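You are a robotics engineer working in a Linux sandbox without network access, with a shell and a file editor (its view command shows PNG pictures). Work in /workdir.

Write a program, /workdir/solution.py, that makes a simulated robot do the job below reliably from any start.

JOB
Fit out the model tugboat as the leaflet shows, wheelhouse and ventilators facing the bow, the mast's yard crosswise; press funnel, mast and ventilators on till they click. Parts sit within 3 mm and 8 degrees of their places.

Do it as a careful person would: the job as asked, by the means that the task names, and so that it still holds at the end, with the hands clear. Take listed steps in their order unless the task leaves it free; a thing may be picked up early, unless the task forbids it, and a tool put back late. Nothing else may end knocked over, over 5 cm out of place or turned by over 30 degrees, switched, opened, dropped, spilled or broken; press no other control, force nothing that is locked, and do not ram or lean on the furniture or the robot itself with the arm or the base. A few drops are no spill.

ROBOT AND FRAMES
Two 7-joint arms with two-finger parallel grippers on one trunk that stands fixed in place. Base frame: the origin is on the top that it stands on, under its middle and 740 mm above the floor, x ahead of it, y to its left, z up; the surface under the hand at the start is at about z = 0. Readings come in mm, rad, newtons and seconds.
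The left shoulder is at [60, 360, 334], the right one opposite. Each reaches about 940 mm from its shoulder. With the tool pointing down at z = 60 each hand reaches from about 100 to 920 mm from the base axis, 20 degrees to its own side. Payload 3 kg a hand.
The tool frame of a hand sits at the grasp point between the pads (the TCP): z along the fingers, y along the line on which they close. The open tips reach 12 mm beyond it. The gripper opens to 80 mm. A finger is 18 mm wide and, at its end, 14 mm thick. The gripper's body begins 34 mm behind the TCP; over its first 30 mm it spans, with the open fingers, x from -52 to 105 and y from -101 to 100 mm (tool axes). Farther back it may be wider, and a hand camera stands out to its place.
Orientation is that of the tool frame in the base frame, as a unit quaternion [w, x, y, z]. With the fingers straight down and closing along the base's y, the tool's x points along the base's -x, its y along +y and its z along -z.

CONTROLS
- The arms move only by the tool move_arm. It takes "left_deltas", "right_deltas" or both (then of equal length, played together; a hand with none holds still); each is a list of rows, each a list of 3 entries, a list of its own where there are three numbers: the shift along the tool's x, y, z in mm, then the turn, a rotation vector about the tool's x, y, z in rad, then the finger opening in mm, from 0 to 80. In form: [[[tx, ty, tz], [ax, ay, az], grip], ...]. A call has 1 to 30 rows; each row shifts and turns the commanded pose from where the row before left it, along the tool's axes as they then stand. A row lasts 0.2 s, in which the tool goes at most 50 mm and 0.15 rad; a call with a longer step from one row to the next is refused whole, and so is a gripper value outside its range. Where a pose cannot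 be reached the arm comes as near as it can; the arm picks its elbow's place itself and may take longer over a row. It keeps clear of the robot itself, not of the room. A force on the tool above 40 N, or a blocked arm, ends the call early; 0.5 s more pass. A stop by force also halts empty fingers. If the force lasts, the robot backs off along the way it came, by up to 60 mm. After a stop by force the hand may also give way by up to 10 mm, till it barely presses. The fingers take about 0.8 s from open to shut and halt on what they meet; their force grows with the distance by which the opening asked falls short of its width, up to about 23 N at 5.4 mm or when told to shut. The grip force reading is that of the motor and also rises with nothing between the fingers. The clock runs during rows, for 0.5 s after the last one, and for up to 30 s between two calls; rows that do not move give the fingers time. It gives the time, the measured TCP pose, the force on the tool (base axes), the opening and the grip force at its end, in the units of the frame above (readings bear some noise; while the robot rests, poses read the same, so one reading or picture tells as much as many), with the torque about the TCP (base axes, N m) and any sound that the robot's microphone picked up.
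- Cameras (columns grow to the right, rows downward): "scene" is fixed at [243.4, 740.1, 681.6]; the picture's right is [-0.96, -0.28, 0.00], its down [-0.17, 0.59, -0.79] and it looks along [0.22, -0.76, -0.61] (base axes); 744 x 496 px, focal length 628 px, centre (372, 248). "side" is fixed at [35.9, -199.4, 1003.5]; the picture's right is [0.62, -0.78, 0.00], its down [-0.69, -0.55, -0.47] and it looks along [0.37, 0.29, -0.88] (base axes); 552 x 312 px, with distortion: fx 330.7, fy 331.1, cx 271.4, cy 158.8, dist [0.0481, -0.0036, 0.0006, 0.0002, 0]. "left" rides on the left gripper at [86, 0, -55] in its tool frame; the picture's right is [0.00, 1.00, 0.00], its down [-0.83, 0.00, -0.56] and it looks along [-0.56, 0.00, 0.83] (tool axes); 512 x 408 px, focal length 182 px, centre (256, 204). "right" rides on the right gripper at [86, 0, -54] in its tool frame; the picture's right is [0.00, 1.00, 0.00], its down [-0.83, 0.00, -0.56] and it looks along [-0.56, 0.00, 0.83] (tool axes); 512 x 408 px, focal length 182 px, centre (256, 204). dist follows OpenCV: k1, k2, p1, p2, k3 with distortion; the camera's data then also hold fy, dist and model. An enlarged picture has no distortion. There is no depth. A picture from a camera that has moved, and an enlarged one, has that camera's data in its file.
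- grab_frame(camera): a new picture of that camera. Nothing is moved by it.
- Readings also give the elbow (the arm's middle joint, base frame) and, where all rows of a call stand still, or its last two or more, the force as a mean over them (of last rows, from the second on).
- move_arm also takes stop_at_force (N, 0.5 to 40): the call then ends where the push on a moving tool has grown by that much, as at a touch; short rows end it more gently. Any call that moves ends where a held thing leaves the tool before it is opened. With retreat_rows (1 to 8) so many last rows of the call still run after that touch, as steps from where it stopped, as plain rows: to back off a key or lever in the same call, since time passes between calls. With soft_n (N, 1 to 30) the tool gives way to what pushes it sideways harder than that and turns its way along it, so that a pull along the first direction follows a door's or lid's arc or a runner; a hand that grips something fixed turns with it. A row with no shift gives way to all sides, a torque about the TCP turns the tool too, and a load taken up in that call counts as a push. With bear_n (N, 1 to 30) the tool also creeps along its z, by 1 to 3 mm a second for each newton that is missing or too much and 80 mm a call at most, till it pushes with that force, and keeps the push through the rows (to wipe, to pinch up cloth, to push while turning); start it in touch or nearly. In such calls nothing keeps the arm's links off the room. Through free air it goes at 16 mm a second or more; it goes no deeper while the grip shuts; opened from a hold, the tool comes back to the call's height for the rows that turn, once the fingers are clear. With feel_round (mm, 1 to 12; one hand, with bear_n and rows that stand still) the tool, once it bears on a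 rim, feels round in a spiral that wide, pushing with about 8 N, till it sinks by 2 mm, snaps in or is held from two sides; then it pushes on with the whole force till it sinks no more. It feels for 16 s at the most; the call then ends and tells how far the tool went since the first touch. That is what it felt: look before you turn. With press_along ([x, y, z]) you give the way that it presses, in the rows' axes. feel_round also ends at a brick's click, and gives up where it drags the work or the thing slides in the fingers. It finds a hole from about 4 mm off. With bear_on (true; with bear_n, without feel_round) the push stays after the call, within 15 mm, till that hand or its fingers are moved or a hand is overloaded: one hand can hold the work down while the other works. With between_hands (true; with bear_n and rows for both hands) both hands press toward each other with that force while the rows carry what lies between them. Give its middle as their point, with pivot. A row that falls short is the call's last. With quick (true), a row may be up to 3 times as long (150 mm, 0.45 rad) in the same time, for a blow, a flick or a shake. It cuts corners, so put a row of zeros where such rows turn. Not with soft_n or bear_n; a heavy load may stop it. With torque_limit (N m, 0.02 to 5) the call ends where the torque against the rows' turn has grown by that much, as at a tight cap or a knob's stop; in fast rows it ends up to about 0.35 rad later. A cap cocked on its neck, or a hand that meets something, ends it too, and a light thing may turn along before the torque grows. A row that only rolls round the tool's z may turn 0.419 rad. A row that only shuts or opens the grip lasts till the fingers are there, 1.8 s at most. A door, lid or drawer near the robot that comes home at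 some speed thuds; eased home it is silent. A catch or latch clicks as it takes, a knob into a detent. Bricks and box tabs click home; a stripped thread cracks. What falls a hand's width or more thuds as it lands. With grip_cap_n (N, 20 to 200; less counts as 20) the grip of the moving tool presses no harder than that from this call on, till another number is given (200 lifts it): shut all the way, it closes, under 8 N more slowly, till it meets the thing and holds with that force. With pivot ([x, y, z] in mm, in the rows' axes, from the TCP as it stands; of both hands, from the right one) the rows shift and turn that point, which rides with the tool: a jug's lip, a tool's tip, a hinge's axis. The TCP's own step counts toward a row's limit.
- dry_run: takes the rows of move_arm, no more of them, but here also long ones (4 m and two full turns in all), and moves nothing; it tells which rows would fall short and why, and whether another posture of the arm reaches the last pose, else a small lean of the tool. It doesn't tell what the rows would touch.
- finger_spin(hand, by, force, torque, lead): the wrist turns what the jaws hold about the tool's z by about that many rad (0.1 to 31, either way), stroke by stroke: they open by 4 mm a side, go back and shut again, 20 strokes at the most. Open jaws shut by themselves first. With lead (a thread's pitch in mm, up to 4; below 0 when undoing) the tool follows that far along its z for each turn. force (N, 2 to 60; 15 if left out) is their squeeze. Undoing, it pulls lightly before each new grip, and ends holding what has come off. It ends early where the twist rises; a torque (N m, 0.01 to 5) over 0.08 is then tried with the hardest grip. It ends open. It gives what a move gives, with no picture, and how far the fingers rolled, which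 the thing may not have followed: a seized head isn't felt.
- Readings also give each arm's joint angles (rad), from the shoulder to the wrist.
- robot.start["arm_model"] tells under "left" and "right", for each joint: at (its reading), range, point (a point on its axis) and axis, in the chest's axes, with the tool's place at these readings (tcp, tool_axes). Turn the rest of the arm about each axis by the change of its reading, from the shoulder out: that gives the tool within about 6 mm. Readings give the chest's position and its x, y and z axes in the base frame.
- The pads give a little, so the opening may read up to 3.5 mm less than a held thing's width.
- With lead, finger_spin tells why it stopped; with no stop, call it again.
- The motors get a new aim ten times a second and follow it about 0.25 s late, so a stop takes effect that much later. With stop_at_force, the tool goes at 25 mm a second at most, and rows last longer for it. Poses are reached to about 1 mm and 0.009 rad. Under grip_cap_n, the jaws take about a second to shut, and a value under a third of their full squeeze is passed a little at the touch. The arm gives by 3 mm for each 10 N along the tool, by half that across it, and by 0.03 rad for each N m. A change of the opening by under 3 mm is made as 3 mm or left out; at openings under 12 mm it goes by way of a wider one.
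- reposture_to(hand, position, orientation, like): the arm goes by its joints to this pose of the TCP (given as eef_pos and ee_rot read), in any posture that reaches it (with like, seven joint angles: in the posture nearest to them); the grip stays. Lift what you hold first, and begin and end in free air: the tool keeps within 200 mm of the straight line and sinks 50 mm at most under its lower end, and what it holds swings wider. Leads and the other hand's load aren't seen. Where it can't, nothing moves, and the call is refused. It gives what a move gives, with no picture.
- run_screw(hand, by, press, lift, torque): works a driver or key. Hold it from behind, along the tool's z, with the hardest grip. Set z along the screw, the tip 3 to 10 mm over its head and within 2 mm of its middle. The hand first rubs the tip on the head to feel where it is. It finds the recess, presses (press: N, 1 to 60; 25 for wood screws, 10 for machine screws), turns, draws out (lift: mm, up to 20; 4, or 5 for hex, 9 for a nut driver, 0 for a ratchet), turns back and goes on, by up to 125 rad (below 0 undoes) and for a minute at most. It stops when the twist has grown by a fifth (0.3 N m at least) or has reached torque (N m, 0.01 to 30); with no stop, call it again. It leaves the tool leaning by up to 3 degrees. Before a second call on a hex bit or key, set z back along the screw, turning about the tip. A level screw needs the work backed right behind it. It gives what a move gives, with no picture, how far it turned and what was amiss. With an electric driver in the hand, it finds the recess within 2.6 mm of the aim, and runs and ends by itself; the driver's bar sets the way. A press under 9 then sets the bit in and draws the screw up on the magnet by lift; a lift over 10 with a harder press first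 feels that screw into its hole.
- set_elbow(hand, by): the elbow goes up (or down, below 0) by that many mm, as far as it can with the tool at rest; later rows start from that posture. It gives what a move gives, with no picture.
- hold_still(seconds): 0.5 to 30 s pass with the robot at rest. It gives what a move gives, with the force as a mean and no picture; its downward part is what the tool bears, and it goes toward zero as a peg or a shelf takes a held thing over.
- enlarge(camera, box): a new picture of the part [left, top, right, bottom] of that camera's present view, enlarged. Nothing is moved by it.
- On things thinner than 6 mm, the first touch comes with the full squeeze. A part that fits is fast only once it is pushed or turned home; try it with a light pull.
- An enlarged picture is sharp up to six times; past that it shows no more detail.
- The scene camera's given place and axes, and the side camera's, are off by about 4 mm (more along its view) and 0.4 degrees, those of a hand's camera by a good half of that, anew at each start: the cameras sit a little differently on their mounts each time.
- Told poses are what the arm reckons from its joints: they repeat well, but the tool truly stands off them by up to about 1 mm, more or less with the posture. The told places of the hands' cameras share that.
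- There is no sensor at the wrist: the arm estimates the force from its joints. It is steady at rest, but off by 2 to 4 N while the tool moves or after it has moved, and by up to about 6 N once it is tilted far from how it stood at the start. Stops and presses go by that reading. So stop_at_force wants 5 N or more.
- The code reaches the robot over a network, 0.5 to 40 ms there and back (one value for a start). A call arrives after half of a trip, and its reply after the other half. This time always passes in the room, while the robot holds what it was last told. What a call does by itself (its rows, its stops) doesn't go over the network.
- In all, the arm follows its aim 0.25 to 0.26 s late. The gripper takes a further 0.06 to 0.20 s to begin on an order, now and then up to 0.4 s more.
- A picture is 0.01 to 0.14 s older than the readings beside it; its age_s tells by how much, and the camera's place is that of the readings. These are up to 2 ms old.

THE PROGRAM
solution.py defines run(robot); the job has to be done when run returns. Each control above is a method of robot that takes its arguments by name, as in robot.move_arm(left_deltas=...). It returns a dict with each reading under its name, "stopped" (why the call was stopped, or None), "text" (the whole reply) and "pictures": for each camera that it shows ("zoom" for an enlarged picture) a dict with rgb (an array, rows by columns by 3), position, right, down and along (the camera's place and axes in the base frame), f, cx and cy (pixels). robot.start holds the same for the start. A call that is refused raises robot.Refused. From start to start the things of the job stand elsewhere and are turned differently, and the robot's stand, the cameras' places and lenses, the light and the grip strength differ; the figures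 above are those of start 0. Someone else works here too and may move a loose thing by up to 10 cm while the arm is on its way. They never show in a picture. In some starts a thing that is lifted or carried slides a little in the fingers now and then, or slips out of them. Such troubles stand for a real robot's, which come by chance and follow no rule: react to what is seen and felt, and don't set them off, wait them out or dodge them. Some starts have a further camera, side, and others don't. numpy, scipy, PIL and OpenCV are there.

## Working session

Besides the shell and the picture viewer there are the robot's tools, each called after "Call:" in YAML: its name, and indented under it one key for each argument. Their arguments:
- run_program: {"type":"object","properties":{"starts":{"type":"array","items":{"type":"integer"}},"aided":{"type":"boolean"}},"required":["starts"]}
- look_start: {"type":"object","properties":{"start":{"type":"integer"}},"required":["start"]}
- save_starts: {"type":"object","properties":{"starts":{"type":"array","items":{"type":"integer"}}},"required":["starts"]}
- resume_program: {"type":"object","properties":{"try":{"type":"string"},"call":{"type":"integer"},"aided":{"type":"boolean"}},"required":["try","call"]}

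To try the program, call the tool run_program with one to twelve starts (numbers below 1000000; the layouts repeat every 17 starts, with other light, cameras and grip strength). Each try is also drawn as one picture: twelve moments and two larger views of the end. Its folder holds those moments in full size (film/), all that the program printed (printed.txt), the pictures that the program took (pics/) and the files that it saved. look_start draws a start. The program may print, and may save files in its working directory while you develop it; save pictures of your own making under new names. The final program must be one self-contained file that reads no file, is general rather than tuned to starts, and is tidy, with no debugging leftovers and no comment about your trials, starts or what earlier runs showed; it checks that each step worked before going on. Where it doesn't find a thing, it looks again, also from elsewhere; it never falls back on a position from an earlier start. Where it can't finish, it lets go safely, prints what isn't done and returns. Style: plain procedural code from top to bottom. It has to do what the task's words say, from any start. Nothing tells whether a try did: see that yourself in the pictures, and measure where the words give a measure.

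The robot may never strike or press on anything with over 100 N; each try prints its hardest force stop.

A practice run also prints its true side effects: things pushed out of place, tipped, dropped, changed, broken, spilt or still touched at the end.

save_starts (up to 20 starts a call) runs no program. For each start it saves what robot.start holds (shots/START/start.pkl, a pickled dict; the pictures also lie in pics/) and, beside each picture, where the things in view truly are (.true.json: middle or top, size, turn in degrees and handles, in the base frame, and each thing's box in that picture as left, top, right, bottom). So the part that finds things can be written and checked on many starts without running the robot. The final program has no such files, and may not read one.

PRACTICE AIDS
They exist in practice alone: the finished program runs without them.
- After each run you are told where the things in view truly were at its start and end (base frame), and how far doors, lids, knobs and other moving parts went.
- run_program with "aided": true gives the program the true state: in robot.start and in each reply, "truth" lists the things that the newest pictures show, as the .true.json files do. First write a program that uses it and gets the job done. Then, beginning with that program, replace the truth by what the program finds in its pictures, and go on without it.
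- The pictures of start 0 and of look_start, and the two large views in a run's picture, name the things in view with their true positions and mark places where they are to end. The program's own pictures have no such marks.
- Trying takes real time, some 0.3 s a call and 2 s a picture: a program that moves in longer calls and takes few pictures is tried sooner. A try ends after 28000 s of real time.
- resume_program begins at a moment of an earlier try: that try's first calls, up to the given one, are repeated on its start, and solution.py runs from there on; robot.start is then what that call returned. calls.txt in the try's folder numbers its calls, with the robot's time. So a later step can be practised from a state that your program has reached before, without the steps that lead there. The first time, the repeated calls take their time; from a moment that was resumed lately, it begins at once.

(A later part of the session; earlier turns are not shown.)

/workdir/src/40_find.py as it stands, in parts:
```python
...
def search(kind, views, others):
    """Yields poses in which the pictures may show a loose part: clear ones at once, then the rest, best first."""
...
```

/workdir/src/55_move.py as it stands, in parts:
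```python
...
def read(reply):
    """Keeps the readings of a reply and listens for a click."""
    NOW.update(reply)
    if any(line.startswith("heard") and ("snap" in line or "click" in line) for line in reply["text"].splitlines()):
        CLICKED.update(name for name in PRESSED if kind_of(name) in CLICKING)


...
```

```bash
cd /workdir && ls runs/026_start122 runs/026_start122/film && ls runs/026_start122/pics | wc -l && head -c 1500 runs/026_start122/calls.txt; cat dev/m.py
```

```text
runs/026_start122:
calls.txt
film
film.png
pics
printed.txt
solution.py

runs/026_start122/film:
00_0s.png
01_59s.png
02_183s.png
03_302s.png
04_473s.png
05_758s.png
06_1266s.png
07_1587s.png
08_2010s.png
09_2475s.png
10_3083s.png
11_3786s.png
986
1 1.2 s move_arm
2 3.0 s reposture_to
3 4.5 s reposture_to
4 5.2 s move_arm
5 6.5 s move_arm
6 8.4 s reposture_to
7 9.1 s move_arm
8 9.2 s enlarge
9 11.3 s enlarge
10 12.7 s move_arm
11 14.3 s reposture_to
12 15.8 s reposture_to
13 16.5 s move_arm
14 17.8 s move_arm
15 19.2 s move_arm
16 20.7 s reposture_to
17 22.4 s reposture_to
18 23.1 s move_arm
19 23.2 s enlarge
20 25.1 s enlarge
21 27.5 s reposture_to
22 28.2 s move_arm
23 28.2 s enlarge
24 28.3 s enlarge
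25 28.3 s enlarge
26 29.8 s reposture_to
27 30.6 s move_arm
28 30.6 s enlarge
29 30.7 s enlarge
30 30.7 s enlarge
31 32.4 s reposture_to
32 33.8 s reposture_to
33 34.7 s move_arm
34 36.0 s move_arm
35 37.3 s move_arm
36 38.8 s reposture_to
37 40.1 s reposture_to
38 40.8 s move_arm
39 40.9 s enlarge
40 40.9 s enlarge
41 41.0 s enlarge
42 43.2 s reposture_to
43 44.7 s move_arm
44 44.8 s enlarge
45 44.8 s enlarge
46 44.9 s enlarge
47 58.7 s reposture_to
48 60.3 s reposture_to
49 61.0 s move_arm
50 62.3 s move_arm
51 63.7 s move_arm
52 65.2 s reposture_to
53 67.5 s reposture_to
54 69.8 s reposture_to
55 70.5 s move_arm
56 70.5 s enlarge
57 71.9 s move_arm
58 71.9 s enlarge
59 80.0 s reposture_to
60 80.7 s move_arm
61 80.7 s enlarge
62 82.1 s move_arm
63 82.1 s enlarge
64 92.0 s reposture_to
65 92.7 s move_arm
66 92.7 s enlarge
67 94.1 s move_arm
68 94.1 s enlarge
69 101.9 s reposture_to
70 103.4 s move_arm
71 103.5 s enlarge
72 104.8 s move_arm
73 104.8 s enlarge
74 136.4 s reposture_to
75 137.8 s reposture_to
76 139.2 s reimport sys,glob,cv2,numpy as np
sys.path.insert(0,'/workdir/dev')
from grid import tile
cols=int(sys.argv[1]);h=int(sys.argv[2]);F=[f for a in sys.argv[3:] for f in sorted(glob.glob(a))]
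ims=[]
for f in F:
    im=cv2.imread(f);im=cv2.resize(im,None,fx=h/im.shape[0],fy=h/im.shape[0],interpolation=cv2.INTER_AREA)
    cv2.putText(im,f.split('/')[-1][:-4],(2,11),0,0.38,(0,255,255),1,cv2.LINE_AA);ims.append(im)
W=max(i.shape[1] for i in ims)
if len({i.shape[1] for i in ims})>1:
    rows=[[]];lim=cols*min(i.shape[1] for i in ims)
    for i in ims:
        if sum(x.shape[1] for x in rows[-1])+i.shape[1]>lim+4: rows.append([])
        rows[-1].append(i)
    cv2.imwrite('/tmp/m.png',np.vstack([np.pad(np.hstack(r),((0,0),(0,lim+4-sum(x.shape[1] for x in r)),(0,0))) for r in rows]))
else: tile(ims,cols,'/tmp/m.png')
```

View /workdir/runs/026_start122/film.png

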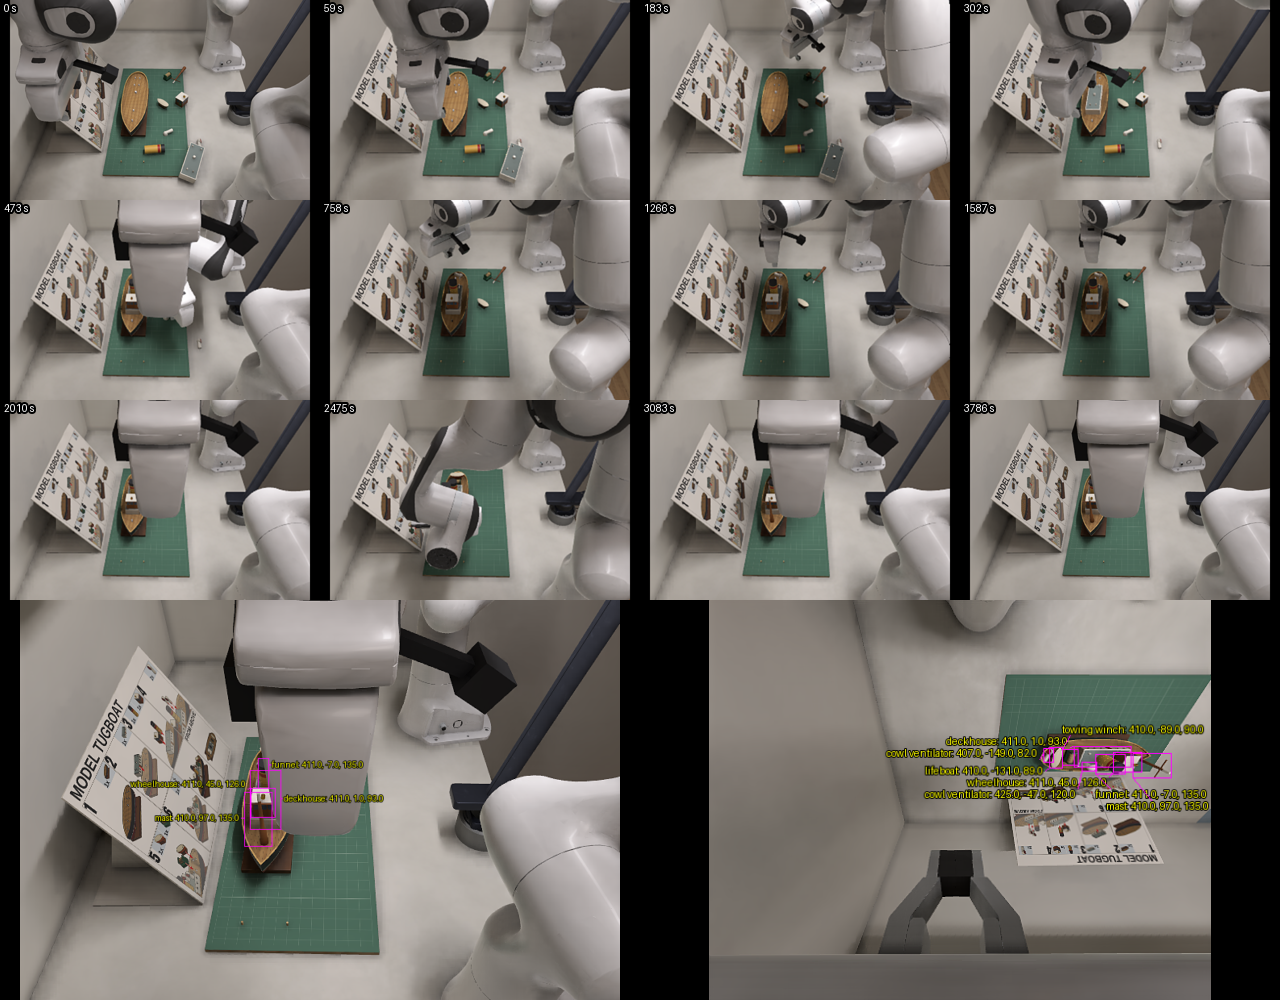

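```bash
cd /workdir && awk '$2>560 && $2<860' runs/026_start122/calls.txt | awk '{printf "%s:%s:%s ", $1,$2,substr($4,1,3)}'; echo; ls runs/026_start122/pics | sed -n 1,12p; ls runs/026_start122/pics | grep png | awk 'NR%25==0' | tr '\n' ' '
```

```text
345:561.2:mov 346:561.2:enl 347:592.5:mov 348:594.3:rep 349:596.0:rep 350:597.7:mov 351:597.7:enl 352:600.5:mov 353:600.6:enl 354:601.4:mov 355:602.1:mov 356:602.8:mov 357:604.0:mov 358:607.5:mov 359:609.2:mov 360:611.4:mov 361:611.4:enl 362:614.6:mov 363:617.0:rep 364:619.3:rep 365:621.9:rep 366:624.4:mov 367:624.4:enl 368:626.9:mov 369:629.2:mov 370:630.7:mov 371:631.5:mov 372:634.2:mov 373:636.2:mov 374:638.3:rep 375:639.0:mov 376:639.1:enl 377:640.4:mov 378:640.4:enl 379:646.2:rep 380:648.1:rep 381:649.6:mov 382:649.6:enl 383:649.6:enl 384:649.7:enl 385:652.0:rep 386:653.4:mov 387:653.5:enl 388:653.5:enl 389:653.6:enl 390:655.2:rep 391:656.8:rep 392:657.5:mov 393:658.9:mov 394:660.2:mov 395:661.6:rep 396:663.0:rep 397:663.7:mov 398:663.7:enl 399:663.8:enl 400:663.8:enl 401:665.3:rep 402:666.0:mov 403:666.1:enl 404:666.1:enl 405:666.2:enl 406:685.2:rep 407:685.9:mov 408:686.0:enl 409:688.0:mov 410:688.1:enl 411:719.8:mov 412:721.2:mov 413:723.5:rep 414:724.2:mov 415:724.3:enl 416:725.6:mov 417:725.6:enl 418:756.8:mov 419:757.9:mov 420:759.6:rep 421:760.3:mov 422:760.4:enl 423:761.7:mov 424:761.7:enl 425:792.9:mov 426:794.0:mov 427:795.6:rep 428:796.4:mov 429:796.4:enl 430:797.8:mov 431:797.8:enl 432:828.9:mov 433:830.0:mov 434:832.0:mov 435:833.4:rep 436:835.4:rep 437:836.1:mov 438:836.2:enl 439:837.9:enl 440:840.1:mov 441:841.7:rep 442:843.1:rep 443:844.0:mov 444:845.4:mov 445:846.7:mov 446:849.0:rep 447:850.7:rep 448:852.1:mov 449:852.2:enl 450:854.0:enl 451:856.1:rep 452:856.8:mov 453:856.9:enl 454:856.9:enl 455:857.0:enl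 456:858.4:rep 457:859.1:mov 458:859.2:enl 459:859.2:enl 460:859.3:enl 
000_left.json
000_left.png
000_right.json
000_right.png
000_scene.json
000_scene.png
000_side.json
000_side.png
009_zoom.json
009_zoom.png
010_zoom.json
010_zoom.png
078_zoom.png 1088_zoom.png 1190_zoom.png 1255_zoom.png 1331_zoom.png 1414_zoom.png 1492_zoom.png 1563_zoom.png 1638_zoom.png 195_zoom.png 294_zoom.png 415_zoom.png 494_zoom.png 561_zoom.png 636_zoom.png 714_zoom.png 793_zoom.png 868_zoom.png 939_zoom.png 
```

```bash
cd /workdir/runs/026_start122/pics && F=$(ls *_zoom.png | awk -F_ '($1>=340 && $1<=385)||($1>=410 && $1<=422)'); echo $F; cd /workdir/dev && python3 m.py 4 300 $(for f in $F; do echo ../runs/026_start122/pics/$f; done)
```

```text
344_zoom.png 352_zoom.png 354_zoom.png 355_zoom.png 359_zoom.png 360_zoom.png 365_zoom.png 368_zoom.png 372_zoom.png 379_zoom.png 381_zoom.png 413_zoom.png 415_zoom.png 419_zoom.png 420_zoom.png 421_zoom.png
```

View /tmp/m.png

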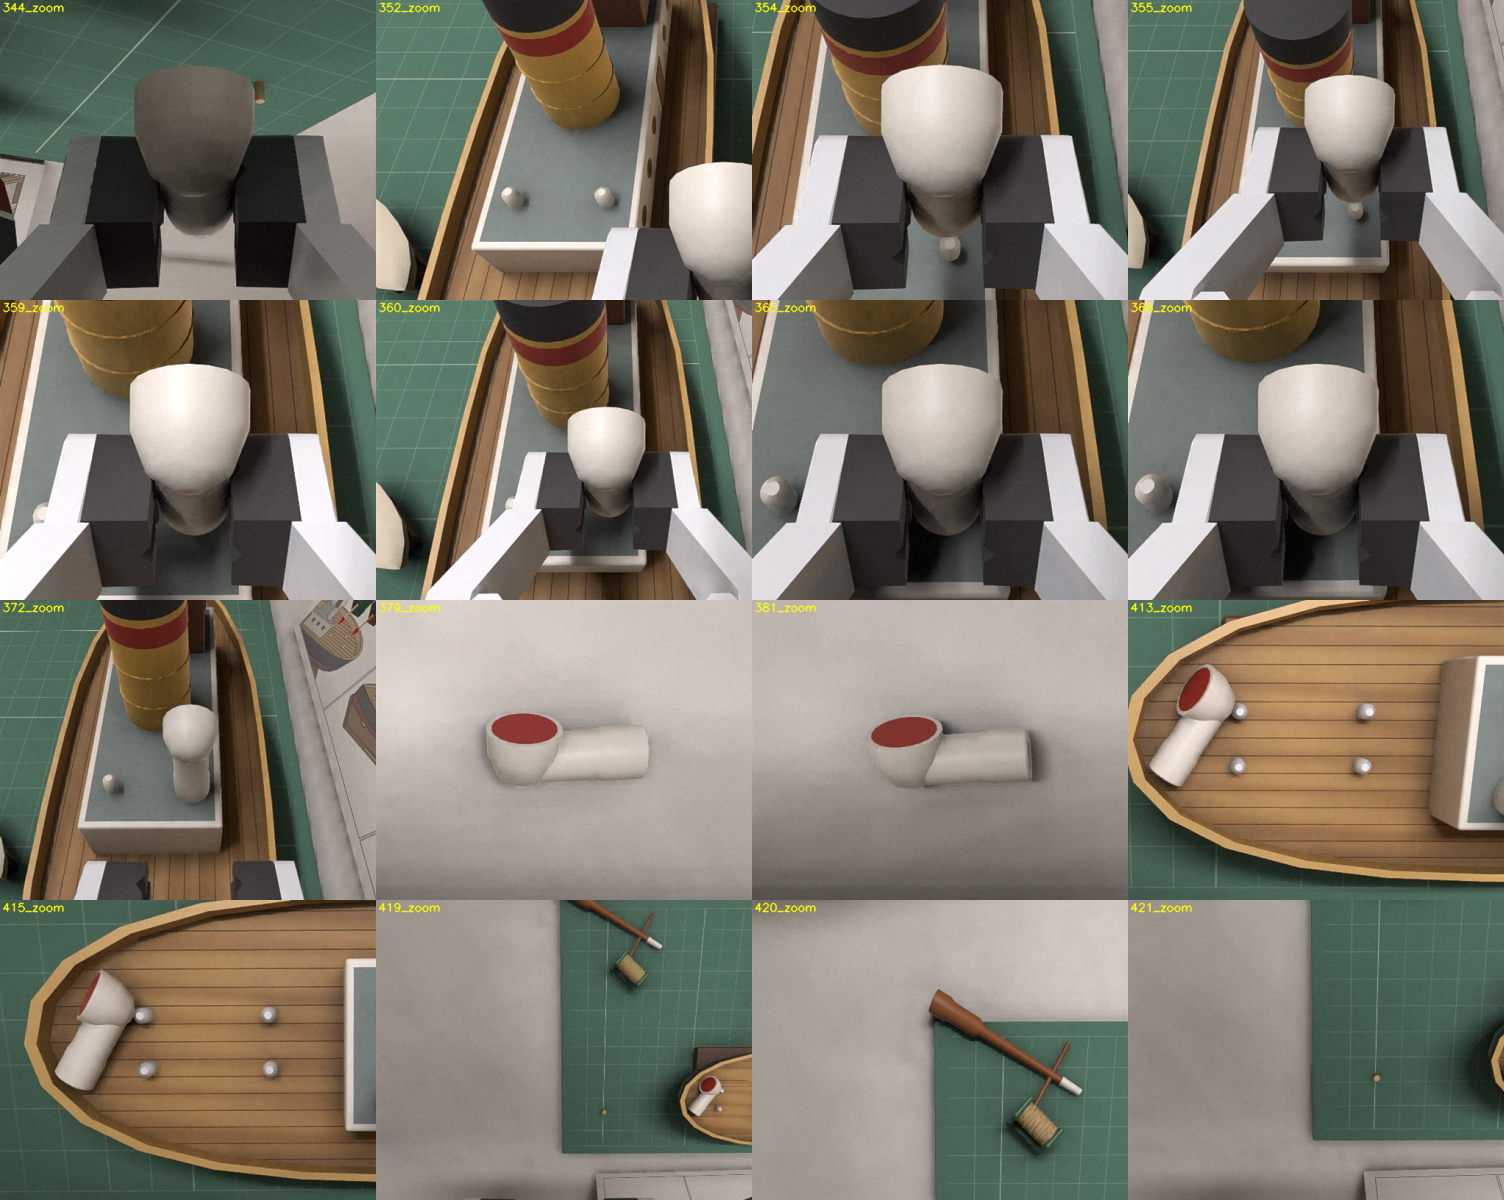

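```bash
cd /workdir/runs/026_start122/pics && F=$(ls *_zoom.png | awk -F_ '($1>=382 && $1<=413)'); echo $F; cd /workdir/dev && python3 m.py 3 380 $(for f in $F; do echo ../runs/026_start122/pics/$f; done); for f in $F; do python3 -c "
import json;d=json.load(open('../runs/026_start122/pics/${f%.png}.json'));print('$f',{k:d[k] for k in d if k in ('position','along','time','f')})"; done
```

```text
387_zoom.png 389_zoom.png 397_zoom.png 404_zoom.png 413_zoom.png
387_zoom.png {'position': [179.0, 28.3, 114.9], 'along': [-0.0371, 0.7522, -0.6579], 'f': 911.9}
389_zoom.png {'position': [180.1, 37.7, 75.4], 'along': [-0.0367, 0.7573, -0.652], 'f': 1081.6}
397_zoom.png {'position': [180.9, 45.3, 106.3], 'along': [-0.0487, 0.7514, -0.658], 'f': 852.0}
404_zoom.png {'position': [426.0, -143.2, 237.7], 'along': [-0.2335, 0.5698, -0.788], 'f': 861.9}
413_zoom.png {'position': [392.3, -151.7, 294.4], 'along': [0.2498, 0.0011, -0.9683], 'f': 852.0}
```

View /tmp/m.png

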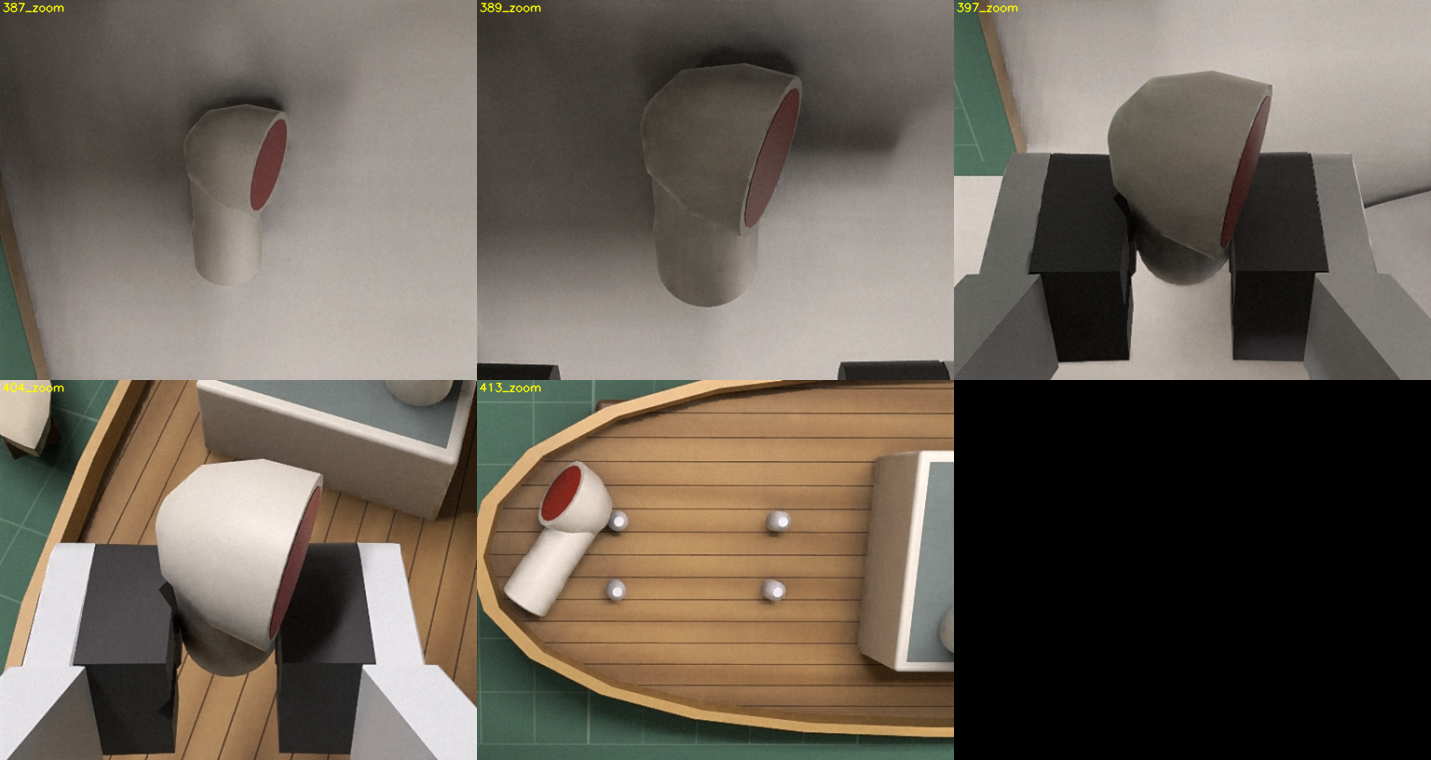

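```bash
cd /workdir
cat src/05_dev.py | head -80; grep -n "#DEV" src/*.py | grep -v 05_dev | cut -c1-220
```

```text
import pickle, time  #DEV
np.set_printoptions(precision=2, suppress=True, linewidth=200)  #DEV
DEVLOG = dict(n=0, views=[], t0=time.time())  #DEV
def fmt(a):  #DEV
    if isinstance(a, np.ndarray) and a.shape == (4, 4): return "[%.1f %.1f %.1f|%.1f %.1f %.1f]" % (*a[:3, 3], *np.degrees(rotvec(a[:3, :3])))  #DEV
    return "%.2f" % a if isinstance(a, (float, np.floating)) else str(a)  #DEV
def note(*a):  #DEV
    with open("log.txt", "a") as f: f.write("%4.0f " % (time.time() - DEVLOG["t0"]) + " ".join(fmt(x) for x in a) + "\n")  #DEV
def sounds(): return " ".join(l for l in NOW.get("text", "").splitlines() if l.startswith("heard"))  #DEV
def keep(view, hand):  #DEV
    DEVLOG["n"] += 1; view["n"] = DEVLOG["n"]  #DEV
    d = {k: view[k] for k in ("to_camera", "eye", "f", "centre", "tool", "size")}  #DEV
    d.update(jpg=cv2.imencode(".png", view["image"].round().astype(np.uint8))[1], hand=hand, gap=NOW[hand + "_finger_gap"], green=ARMS[hand].get("green"), places=dict(PLACES), load=dict(LOAD))  #DEV
    pickle.dump(d, open("v%03d.pkl" % view["n"], "wb"))  #DEV
def show(tag, views, items, others=()):  #DEV
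    ims = []  #DEV
    for view in views:  #DEV
        im = np.ascontiguousarray(np.clip(255 * (view["image"][:, :, ::-1] / 255. * 1.15) ** 0.8, 0, 255).astype(np.uint8))  #DEV
        for shape, pose in items:  #DEV
            if pose is None: continue  #DEV
            for u, v in project(view, carry(pose, shape["edge"][visible_edges(shape, pose, view, list(others))]))[0]:  #DEV
                cv2.circle(im, (int(u * 16), int(v * 16)), 14, (255, 0, 255), -1, cv2.LINE_AA, 4)  #DEV
        ims.append(im)  #DEV
    cv2.imwrite("s%03d_%s.jpg" % (views[-1]["n"], tag.replace(" ", "")), np.hstack(ims))  #DEV
def calllog(arguments):  #DEV
    hand = arguments.get("hand") or ("left" if "left_deltas" in arguments else "right")  #DEV
    extra = {k: v for k, v in arguments.items() if not k.endswith("deltas") and k not in ("press_along", "like", "orientation", "position", "hand")}  #DEV
    note("!" if NOW["stopped"] or sounds() else "~", "rep" if "like" in arguments else "mov", hand[0], "t%.1f" % NOW["time"], tool_pose(hand), "F", np.array(NOW[hand + "_wrist_force"]), "g", NOW[hand + "_finger_gap"], extra or "", (NOW["stopped"] or "").replace("stopped in ", "")[:95], sounds())  #DEV
def resume_state():  #DEV
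    state = pickle.load(open("/workdir/dev/resume.pkl", "rb"))  #DEV
    return state[min(state, key=lambda t: abs(t - NOW["time"]))]  #DEV
def resume_hook(robot):  #DEV
    NOW.update(robot.start); state = resume_state()  #DEV
    PLACES.update(state["places"]); DEVLOG["only"] = state.get("only")  #DEV
    for n in state["fitted"]:  #DEV
        FITTED[n] = inverse(PLACES[carrier_of(n)]) @ PLACES[n]  #DEV
        if kind_of(n) in CLICKING: CLICKED.add(n)  #DEV
    for hand in HANDS: ARMS[hand]["grip"] = NOW[hand + "_finger_gap"]  #DEV
    get_bearings(robot)  #DEV
src/30_fit.py:111:    DEVLOG["parts"] = borne.sum() / length.sum(), least  #DEV
src/55_move.py:20:    calllog(arguments)  #DEV
src/55_move.py:116:        note("! refused", hand, tools[-1], posture, "from", posture_of(hand))  #DEV
src/55_move.py:132:        note("! no way", hand, len(stops), first, last, goal, posture)  #DEV
src/60_look.py:41:    keep(view, hand)  #DEV
src/60_look.py:60:    note("mount", hand, ARMS[hand]["camera"][:3, 3], share)  #DEV
src/60_look.py:91:    note("board", board[:3, 3], board[1, 0], "hull", length, hull[:3, 3], hull[0, 0], share)  #DEV
src/60_look.py:133:    note("leaflet", share, inverse(PLACES["board"]) @ pose)  #DEV
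src/60_look.py:180:    note("carrier", carrier, share, inverse(PLACES[carrier]) @ pose, "lean", angle_between(pose[:3, 2], Z), pose[2, 3])  #DEV
src/60_look.py:181:    show(name + "_carrier", views[-1:], [(SHAPES[carrier], pose)], things(name, carrier))  #DEV
src/60_look.py:198:    note("after", name, share, agreement(kind, PLACES[name], views, things(name)), *misfit(name, pose), min((inverse(s) @ pose for s in seats(name)), key=lambda o: np.abs(o - np.eye(4)).sum(), default=
src/60_look.py:199:    show(name + "_left", views, things())  #DEV
src/60_look.py:222:    note("inspect", name, score, pose)  #DEV
src/60_look.py:223:    show(name + "_inspect", views, [(SHAPES[kind], pose)], things())  #DEV
src/80_handle.py:13:    note("home_in", inverse(goal) @ tool_pose(hand))  #DEV
src/80_handle.py:52:        note("in hand hidden", shares)  #DEV
src/80_handle.py:59:        note("in hand", name, score, gap_between(kind, last, LOAD[name]), inverse(last) @ LOAD[name], LOAD[name])  #DEV
src/80_handle.py:60:        show(name + "_hand", [view], [(SHAPES[kind], view["tool"] @ LOAD[name])])  #DEV
src/80_handle.py:77:    note("before taking", share, agreement(kind, pose, [view], things(name)), inverse(last) @ pose)  #DEV
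src/80_handle.py:78:    show(name + "_take", [view], things())  #DEV
src/80_handle.py:107:    note("near", name, share, inverse(PLACES[name]) @ pose)  #DEV
src/80_handle.py:108:    show(name + "_near", views[-1:], [(shape, pose)], things(name))  #DEV
src/80_handle.py:117:    note("grasp off", off)  #DEV
src/80_handle.py:118:    show(name + "_open", [look(robot, hand, surround(shape, pose, 8))], [(shape, pose)], things(name))  #DEV
src/80_handle.py:192:    note("down", (tool_pose(hand) - goal)[:3, 3])  #DEV
src/80_handle.py:203:    note("pressed", name in CLICKED, (tool_pose(hand) - goal)[:3, 3], inverse(seat) @ tool_pose(hand) @ LOAD[name])  #DEV
src/80_handle.py:292:    note("push", name, start, step, height_over(hand, start))  #DEV
src/90_run.py:44:        note("move", name, move and {k: fmt(v) for k, v in move.items() if k != "posture"})  #DEV
src/90_run.py:81:            note("SETBACK", name, setback)  #DEV
src/90_run.py:91:    try: main(robot)  #DEV
src/90_run.py:92:    except Exception as e:  #DEV
src/90_run.py:93:        import traceback; note(traceback.format_exc()); print("CRASH", repr(e)[:80])  #DEV
src/90_run.py:94:def main(robot):  #DEV
src/90_run.py:96:    if NOW["time"] > 5: NOW.update(pickle.load(open("/workdir/shots/%d/start.pkl" % resume_state()["start"], "rb")))  #DEV
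src/90_run.py:99:    if robot.start["time"] > 5: resume_hook(robot)  #DEV
src/90_run.py:101:        if name in FITTED: continue  #DEV
src/90_run.py:103:        if DEVLOG.get("only"): return  #DEV
```

```bash
cd /workdir && for r in runs/02[2345]_start*; do n=$(grep -c "vent.*final False\|final=False" $r/log.txt); echo -n "$r:$n "; done; echo; grep -n -i "move\|plan" runs/025_start111/log.txt | grep -i vent | head -20 | cut -c1-220
```

```text
runs/022_start1:0 runs/022_start10:0 runs/022_start11:0 runs/022_start13:0 runs/022_start6:0 runs/022_start7:0 runs/023_start13:0 runs/024_start31:0 runs/024_start32:0 runs/024_start40:0 runs/024_start44:0 runs/024_start45:0 runs/024_start50:0 runs/025_start102:0 runs/025_start103:0 runs/025_start104:0 runs/025_start105:0 runs/025_start106:0 runs/025_start107:0 runs/025_start109:0 runs/025_start110:0 runs/025_start111:0 runs/025_start113:0 runs/025_start114:0 runs/025_start115:0 
313:1540 move vent 1 None
331:1650 move vent 1 {'cost': '3.98', 'grasp': '[1.9 9.0 19.0|-1.0 126.8 -126.8]', 'width': '38', 'opening': '43', 'goal': '[236.8 134.1 15.5|11.5 -109.8 -113.4]', 'hand': 'right', 'final': 'False'}
368:1785 move vent 1 {'cost': '2.81', 'grasp': '[3.4 7.8 13.3|61.5 -94.1 44.7]', 'width': '13', 'opening': '27', 'goal': '[338.7 -109.7 74.3|0.7 -0.3 119.8]', 'hand': 'left', 'final': 'False'}
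422:1934 move vent 1 {'cost': '4.03', 'grasp': '[7.4 4.4 13.1|28.7 -103.7 21.4]', 'width': '13', 'opening': '27', 'goal': '[338.0 -109.5 75.8|0.7 -0.5 149.9]', 'hand': 'left', 'final': 'False'}
470:2111 move vent 1 {'cost': '6.77', 'grasp': '[8.7 -3.4 19.0|-80.0 -49.0 49.0]', 'width': '38', 'opening': '52', 'goal': '[168.1 -69.0 15.5|-96.4 0.0 -70.0]', 'hand': 'left', 'final': 'False'}
517:2265 move vent 1 {'cost': '3.66', 'grasp': '[7.2 -4.3 13.7|-29.8 -107.6 -20.6]', 'width': '13', 'opening': '27', 'goal': '[357.8 -110.0 75.5|0.2 0.6 -60.1]', 'hand': 'right', 'final': 'False'}
653:2749 move vent 1 {'cost': '6.62', 'grasp': '[7.2 -4.3 13.7|-29.8 -107.6 -20.6]', 'width': '13', 'opening': '27', 'goal': '[358.0 -109.8 75.7|0.0 0.0 -60.2]', 'hand': 'right', 'final': 'False'}
694:2859 move vent 1 {'cost': '1.40', 'grasp': '[-0.4 0.7 14.4|150.6 -86.9 14.6]', 'width': '13', 'opening': '27', 'goal': '[343.4 -47.9 102.2|-0.7 0.2 89.8]', 'hand': 'left', 'final': 'True'}
980:3908 move vent 1 {'cost': '1.20', 'grasp': '[1.9 -7.0 8.5|-48.3 -62.9 -63.6]', 'width': '13', 'opening': '27', 'goal': '[180.8 -74.1 15.5|-85.4 -13.5 0.0]', 'hand': 'left', 'final': 'False'}
1016:4095 move vent 1 None
1043:4232 move vent 1 None
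1051:4324 move vent 1 None
1145:4707 move vent 1 None
1162:4874 move vent 1 {'cost': '2.09', 'grasp': '[11.5 0.0 25.1|0.0 -71.5 -0.0]', 'width': '18', 'opening': '32', 'goal': '[218.8 130.0 15.5|23.4 -87.5 23.6]', 'hand': 'right', 'final': 'False'}
1209:5016 move vent 1 {'cost': '3.91', 'grasp': '[10.4 0.0 29.4|-0.0 -100.8 -0.0]', 'width': '18', 'opening': '32', 'goal': '[358.9 -109.0 76.0|-0.0 -0.0 -90.1]', 'hand': 'right', 'final': 'False'}
1250:5106 move vent 2 None
1305:5205 move vent 2 None
1342:5331 move vent 2 {'cost': '1.90', 'grasp': '[-6.8 0.0 7.3|96.0 -0.2 152.1]', 'width': '13', 'opening': '27', 'goal': '[222.1 82.8 15.5|-43.7 77.8 48.0]', 'hand': 'left', 'final': 'False'}
1386:5424 move vent 2 {'cost': '17.11', 'grasp': '[-8.5 0.1 15.0|0.5 109.3 -0.4]', 'width': '13', 'opening': '27', 'goal': '[338.9 -109.0 76.0|0.0 0.0 -0.1]', 'hand': 'right', 'final': 'False'}
1427:5511 move vent 2 {'cost': '1.29', 'grasp': '[-3.3 0.0 17.0|172.5 -0.0 51.5]', 'width': '13', 'opening': '27', 'goal': '[344.2 -47.1 102.5|-0.7 0.2 90.0]', 'hand': 'left', 'final': 'True'}
```

```bash
cd /workdir && python3 - <<'EOF'
import glob,re
for f in sorted(glob.glob('runs/02[0-5]_start*/log.txt')):
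    L=open(f).read().splitlines()
    for i,l in enumerate(L):
        m=re.search(r"move (vent \d).*'grasp': '([^']*)'.*'goal': '\[([^|]*)\|.*'final': 'False'",l)
        if m and float(m.group(3).split()[2])>60:
            out=[]
            for k in L[i+1:]:
                if ' move ' in k: break
                if re.search(r' inspect |SETBACK',k): out.append(k[5:90]); 
                if ' inspect ' in k: break
            print(f.split('/')[1],i,m.group(2),m.group(3),'->',out)
EOF
```

```text
020_start12 417 [7.2 -4.3 13.7|-29.8 -107.9 -20.5] 310.4 -110.3 75.5 -> ['SETBACK vent 1 no arm gets there', 'inspect vent 1 0.78 [195.5 102.7 15.5|9.2 -94.2 56.9]']
020_start12 450 [7.2 -4.3 13.7|-29.7 -107.4 -20.6] 310.4 -110.3 75.5 -> ['inspect vent 1 0.74 [312.9 -111.6 75.0|0.4 0.3 -40.6]']
020_start2 471 [-7.2 -0.0 12.5|-143.3 -0.4 -108.6] 339.1 -159.9 76.6 -> ['inspect vent 2 0.74 [337.6 -158.9 76.1|0.2 0.5 -0.9]']
020_start3 344 [3.0 -8.0 13.2|-63.7 -92.2 -47.0] 410.1 -109.5 75.8 -> ['inspect vent 2 0.72 [414.2 -111.5 76.0|-0.2 0.4 19.8]']
020_start4 563 [-8.7 1.0 14.2|138.6 -7.6 108.4] 390.0 -159.8 75.4 -> ['inspect vent 2 0.75 [387.9 -160.3 75.5|0.1 0.1 0.3]']
021_start1 363 [3.3 -7.9 13.3|-62.2 -93.9 -45.2] 409.8 -60.4 76.1 -> ['SETBACK vent 2 it has left the fingers', 'inspect vent 2 0.67 [187.8 172.0 6.5|30.6 -92.4 -73.9]']
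021_start1 442 [3.5 7.8 13.2|60.9 -93.9 44.6] 409.1 -60.3 75.9 -> ['inspect vent 2 0.17 [411.7 -26.6 92.6|108.3 -12.7 11.9]']
021_start6 395 [3.4 -7.6 13.9|-63.5 -97.6 -42.9] 414.0 -108.6 73.1 -> ['inspect vent 1 0.66 [415.5 -109.7 73.6|-0.1 -0.1 -11.2]']
021_start6 771 [3.5 -7.8 13.2|-60.8 -93.7 -44.8] 408.8 -110.1 76.6 -> ['SETBACK vent 2 it has left the fingers', 'inspect vent 2 0.78 [244.4 -14.4 15.4|46.0 -113.4 127.4]']
021_start6 822 [3.4 -7.6 13.9|-63.2 -98.1 -42.4] 409.1 -110.2 76.5 -> ['inspect vent 2 0.76 [409.3 -111.8 76.6|0.1 -0.0 -51.4]']
021_start7 347 [3.4 -7.6 14.0|-63.7 -98.3 -42.4] 409.5 -210.6 76.3 -> ['inspect vent 2 0.23 [407.9 -188.5 83.6|-8.3 -17.1 178.8]']
021_start7 410 [8.1 -0.0 14.5|-152.8 0.1 95.1] 409.6 -210.7 76.2 -> ['inspect vent 2 0.65 [409.3 -210.1 76.4|-0.1 -0.0 -89.2]']
021_start7 458 [0.0 -0.0 14.5|-46.6 -173.8 -0.0] 409.6 -210.7 76.2 -> ['inspect vent 2 0.74 [409.6 -210.5 76.4|-0.1 0.2 -29.8]']
022_start1 326 [11.9 0.0 29.6|-0.0 -100.0 -0.0] 409.4 -60.1 74.7 -> ['inspect vent 1 0.74 [403.1 -59.4 74.8|0.2 0.1 -87.1]']
022_start10 492 [3.3 -7.6 14.0|-64.3 -98.5 -42.5] 389.5 -109.7 75.7 -> ['inspect vent 2 0.69 [386.4 -112.4 75.8|0.2 0.0 -105.1]']
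022_start6 326 [3.3 -7.7 13.7|-63.7 -96.3 -43.9] 410.9 -108.7 75.1 -> ['SETBACK vent 2 it has slid too far in the fingers', 'inspect vent 2 0.78 [294.3 73.6 15.4|-46.9 -79.4 55.8]']
022_start6 368 [3.5 -7.8 13.2|-60.9 -93.9 -44.7] 410.9 -108.7 75.1 -> ['inspect vent 2 0.67 [414.7 -111.6 75.2|-0.2 0.1 24.9]']
024_start32 645 [-8.6 -1.1 12.9|-139.4 -9.0 -106.3] 339.7 -109.8 74.1 -> ['inspect vent 1 0.76 [338.9 -109.4 74.2|0.2 0.1 -0.1]']
024_start40 262 [3.3 -7.7 13.8|-64.0 -96.7 -43.7] 410.7 -112.0 74.5 -> ['inspect vent 1 0.66 [409.6 -112.1 74.6|-0.0 0.3 0.2]']
025_start105 369 [3.0 -8.0 13.2|-64.1 -92.5 -46.9] 409.1 -110.0 76.0 -> ['inspect vent 2 0.76 [415.9 -110.4 75.6|0.4 0.3 -7.0]']
025_start110 331 [-7.2 -0.0 13.9|-142.6 -0.3 -109.6] 359.7 -158.8 75.0 -> ['inspect vent 1 0.74 [358.3 -158.9 75.2|-0.2 0.3 119.4]']
025_start111 367 [3.4 7.8 13.3|61.5 -94.1 44.7] 338.7 -109.7 74.3 -> ['SETBACK vent 1 it has left the fingers', 'inspect vent 1 0.66 [153.8 -61.1 15.0|105.4 11.7 99.2]']
025_start111 421 [7.4 4.4 13.1|28.7 -103.7 21.4] 338.0 -109.5 75.8 -> ['SETBACK vent 1 no arm gets there', 'inspect vent 1 0.64 [62.4 -77.6 6.5|-108.1 24.8 -105.6]']
025_start111 516 [7.2 -4.3 13.7|-29.8 -107.6 -20.6] 357.8 -110.0 75.5 -> ['SETBACK vent 1 it has slid too far in the fingers', 'inspect lifeboat 0.69 [180.6 -169.8 9.0|-0.1 -0.1 -81.7]']
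025_start111 652 [7.2 -4.3 13.7|-29.8 -107.6 -20.6] 358.0 -109.8 75.7 -> ['inspect vent 1 0.56 [357.6 -109.8 75.8|0.0 0.1 -61.8]']
025_start111 1208 [10.4 0.0 29.4|-0.0 -100.8 -0.0] 358.9 -109.0 76.0 -> ['inspect vent 2 0.63 [264.0 4.6 15.4|37.5 79.0 -41.1]']
025_start111 1385 [-8.5 0.1 15.0|0.5 109.3 -0.4] 338.9 -109.0 76.0 -> ['inspect vent 2 0.64 [337.7 -108.7 76.1|0.3 0.3 0.0]']
025_start113 330 [3.4 7.6 13.9|105.9 68.3 -71.2] 409.6 -109.6 75.4 -> ['inspect vent 1 0.61 [406.9 -111.3 75.5|-1.0 0.6 165.9]']
025_start114 368 [7.4 -4.4 12.9|-28.3 -102.9 -21.4] 289.9 -109.5 75.6 -> ['SETBACK vent 1 no arm gets there', 'inspect vent 1 0.80 [162.1 -22.9 15.5|-55.7 -70.3 -11.8]']
025_start114 439 [7.4 -4.4 12.9|-28.3 -102.6 -21.5] 289.9 -109.5 75.6 -> ['SETBACK vent 1 no arm gets there', 'inspect vent 1 0.79 [161.2 -22.9 15.5|-56.3 -69.5 -13.2]']
025_start114 493 [7.4 -4.4 13.0|-28.2 -103.0 -21.3] 289.9 -109.5 75.6 -> ['SETBACK vent 1 no arm gets there', 'inspect vent 1 0.79 [160.0 -22.9 15.5|-58.0 -68.4 -15.0]']
025_start114 554 [7.4 -4.4 12.9|-28.3 -102.7 -21.5] 289.9 -109.5 75.6 -> ['SETBACK vent 1 no arm gets there', 'inspect lifeboat 0.73 [193.9 -183.3 9.1|-0.2 -0.2 -163.8]']
025_start114 763 [3.5 -7.9 13.1|-60.8 -93.4 -45.0] 308.7 -110.3 75.9 -> ['inspect vent 1 0.77 [311.2 -113.3 76.0|-0.2 0.5 19.7]']
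025_start115 491 [-8.2 2.3 13.3|137.2 -18.8 100.0] 410.9 -110.4 74.9 -> ['inspect vent 2 0.61 [412.0 -110.1 75.0|-0.4 0.2 120.5]']
```

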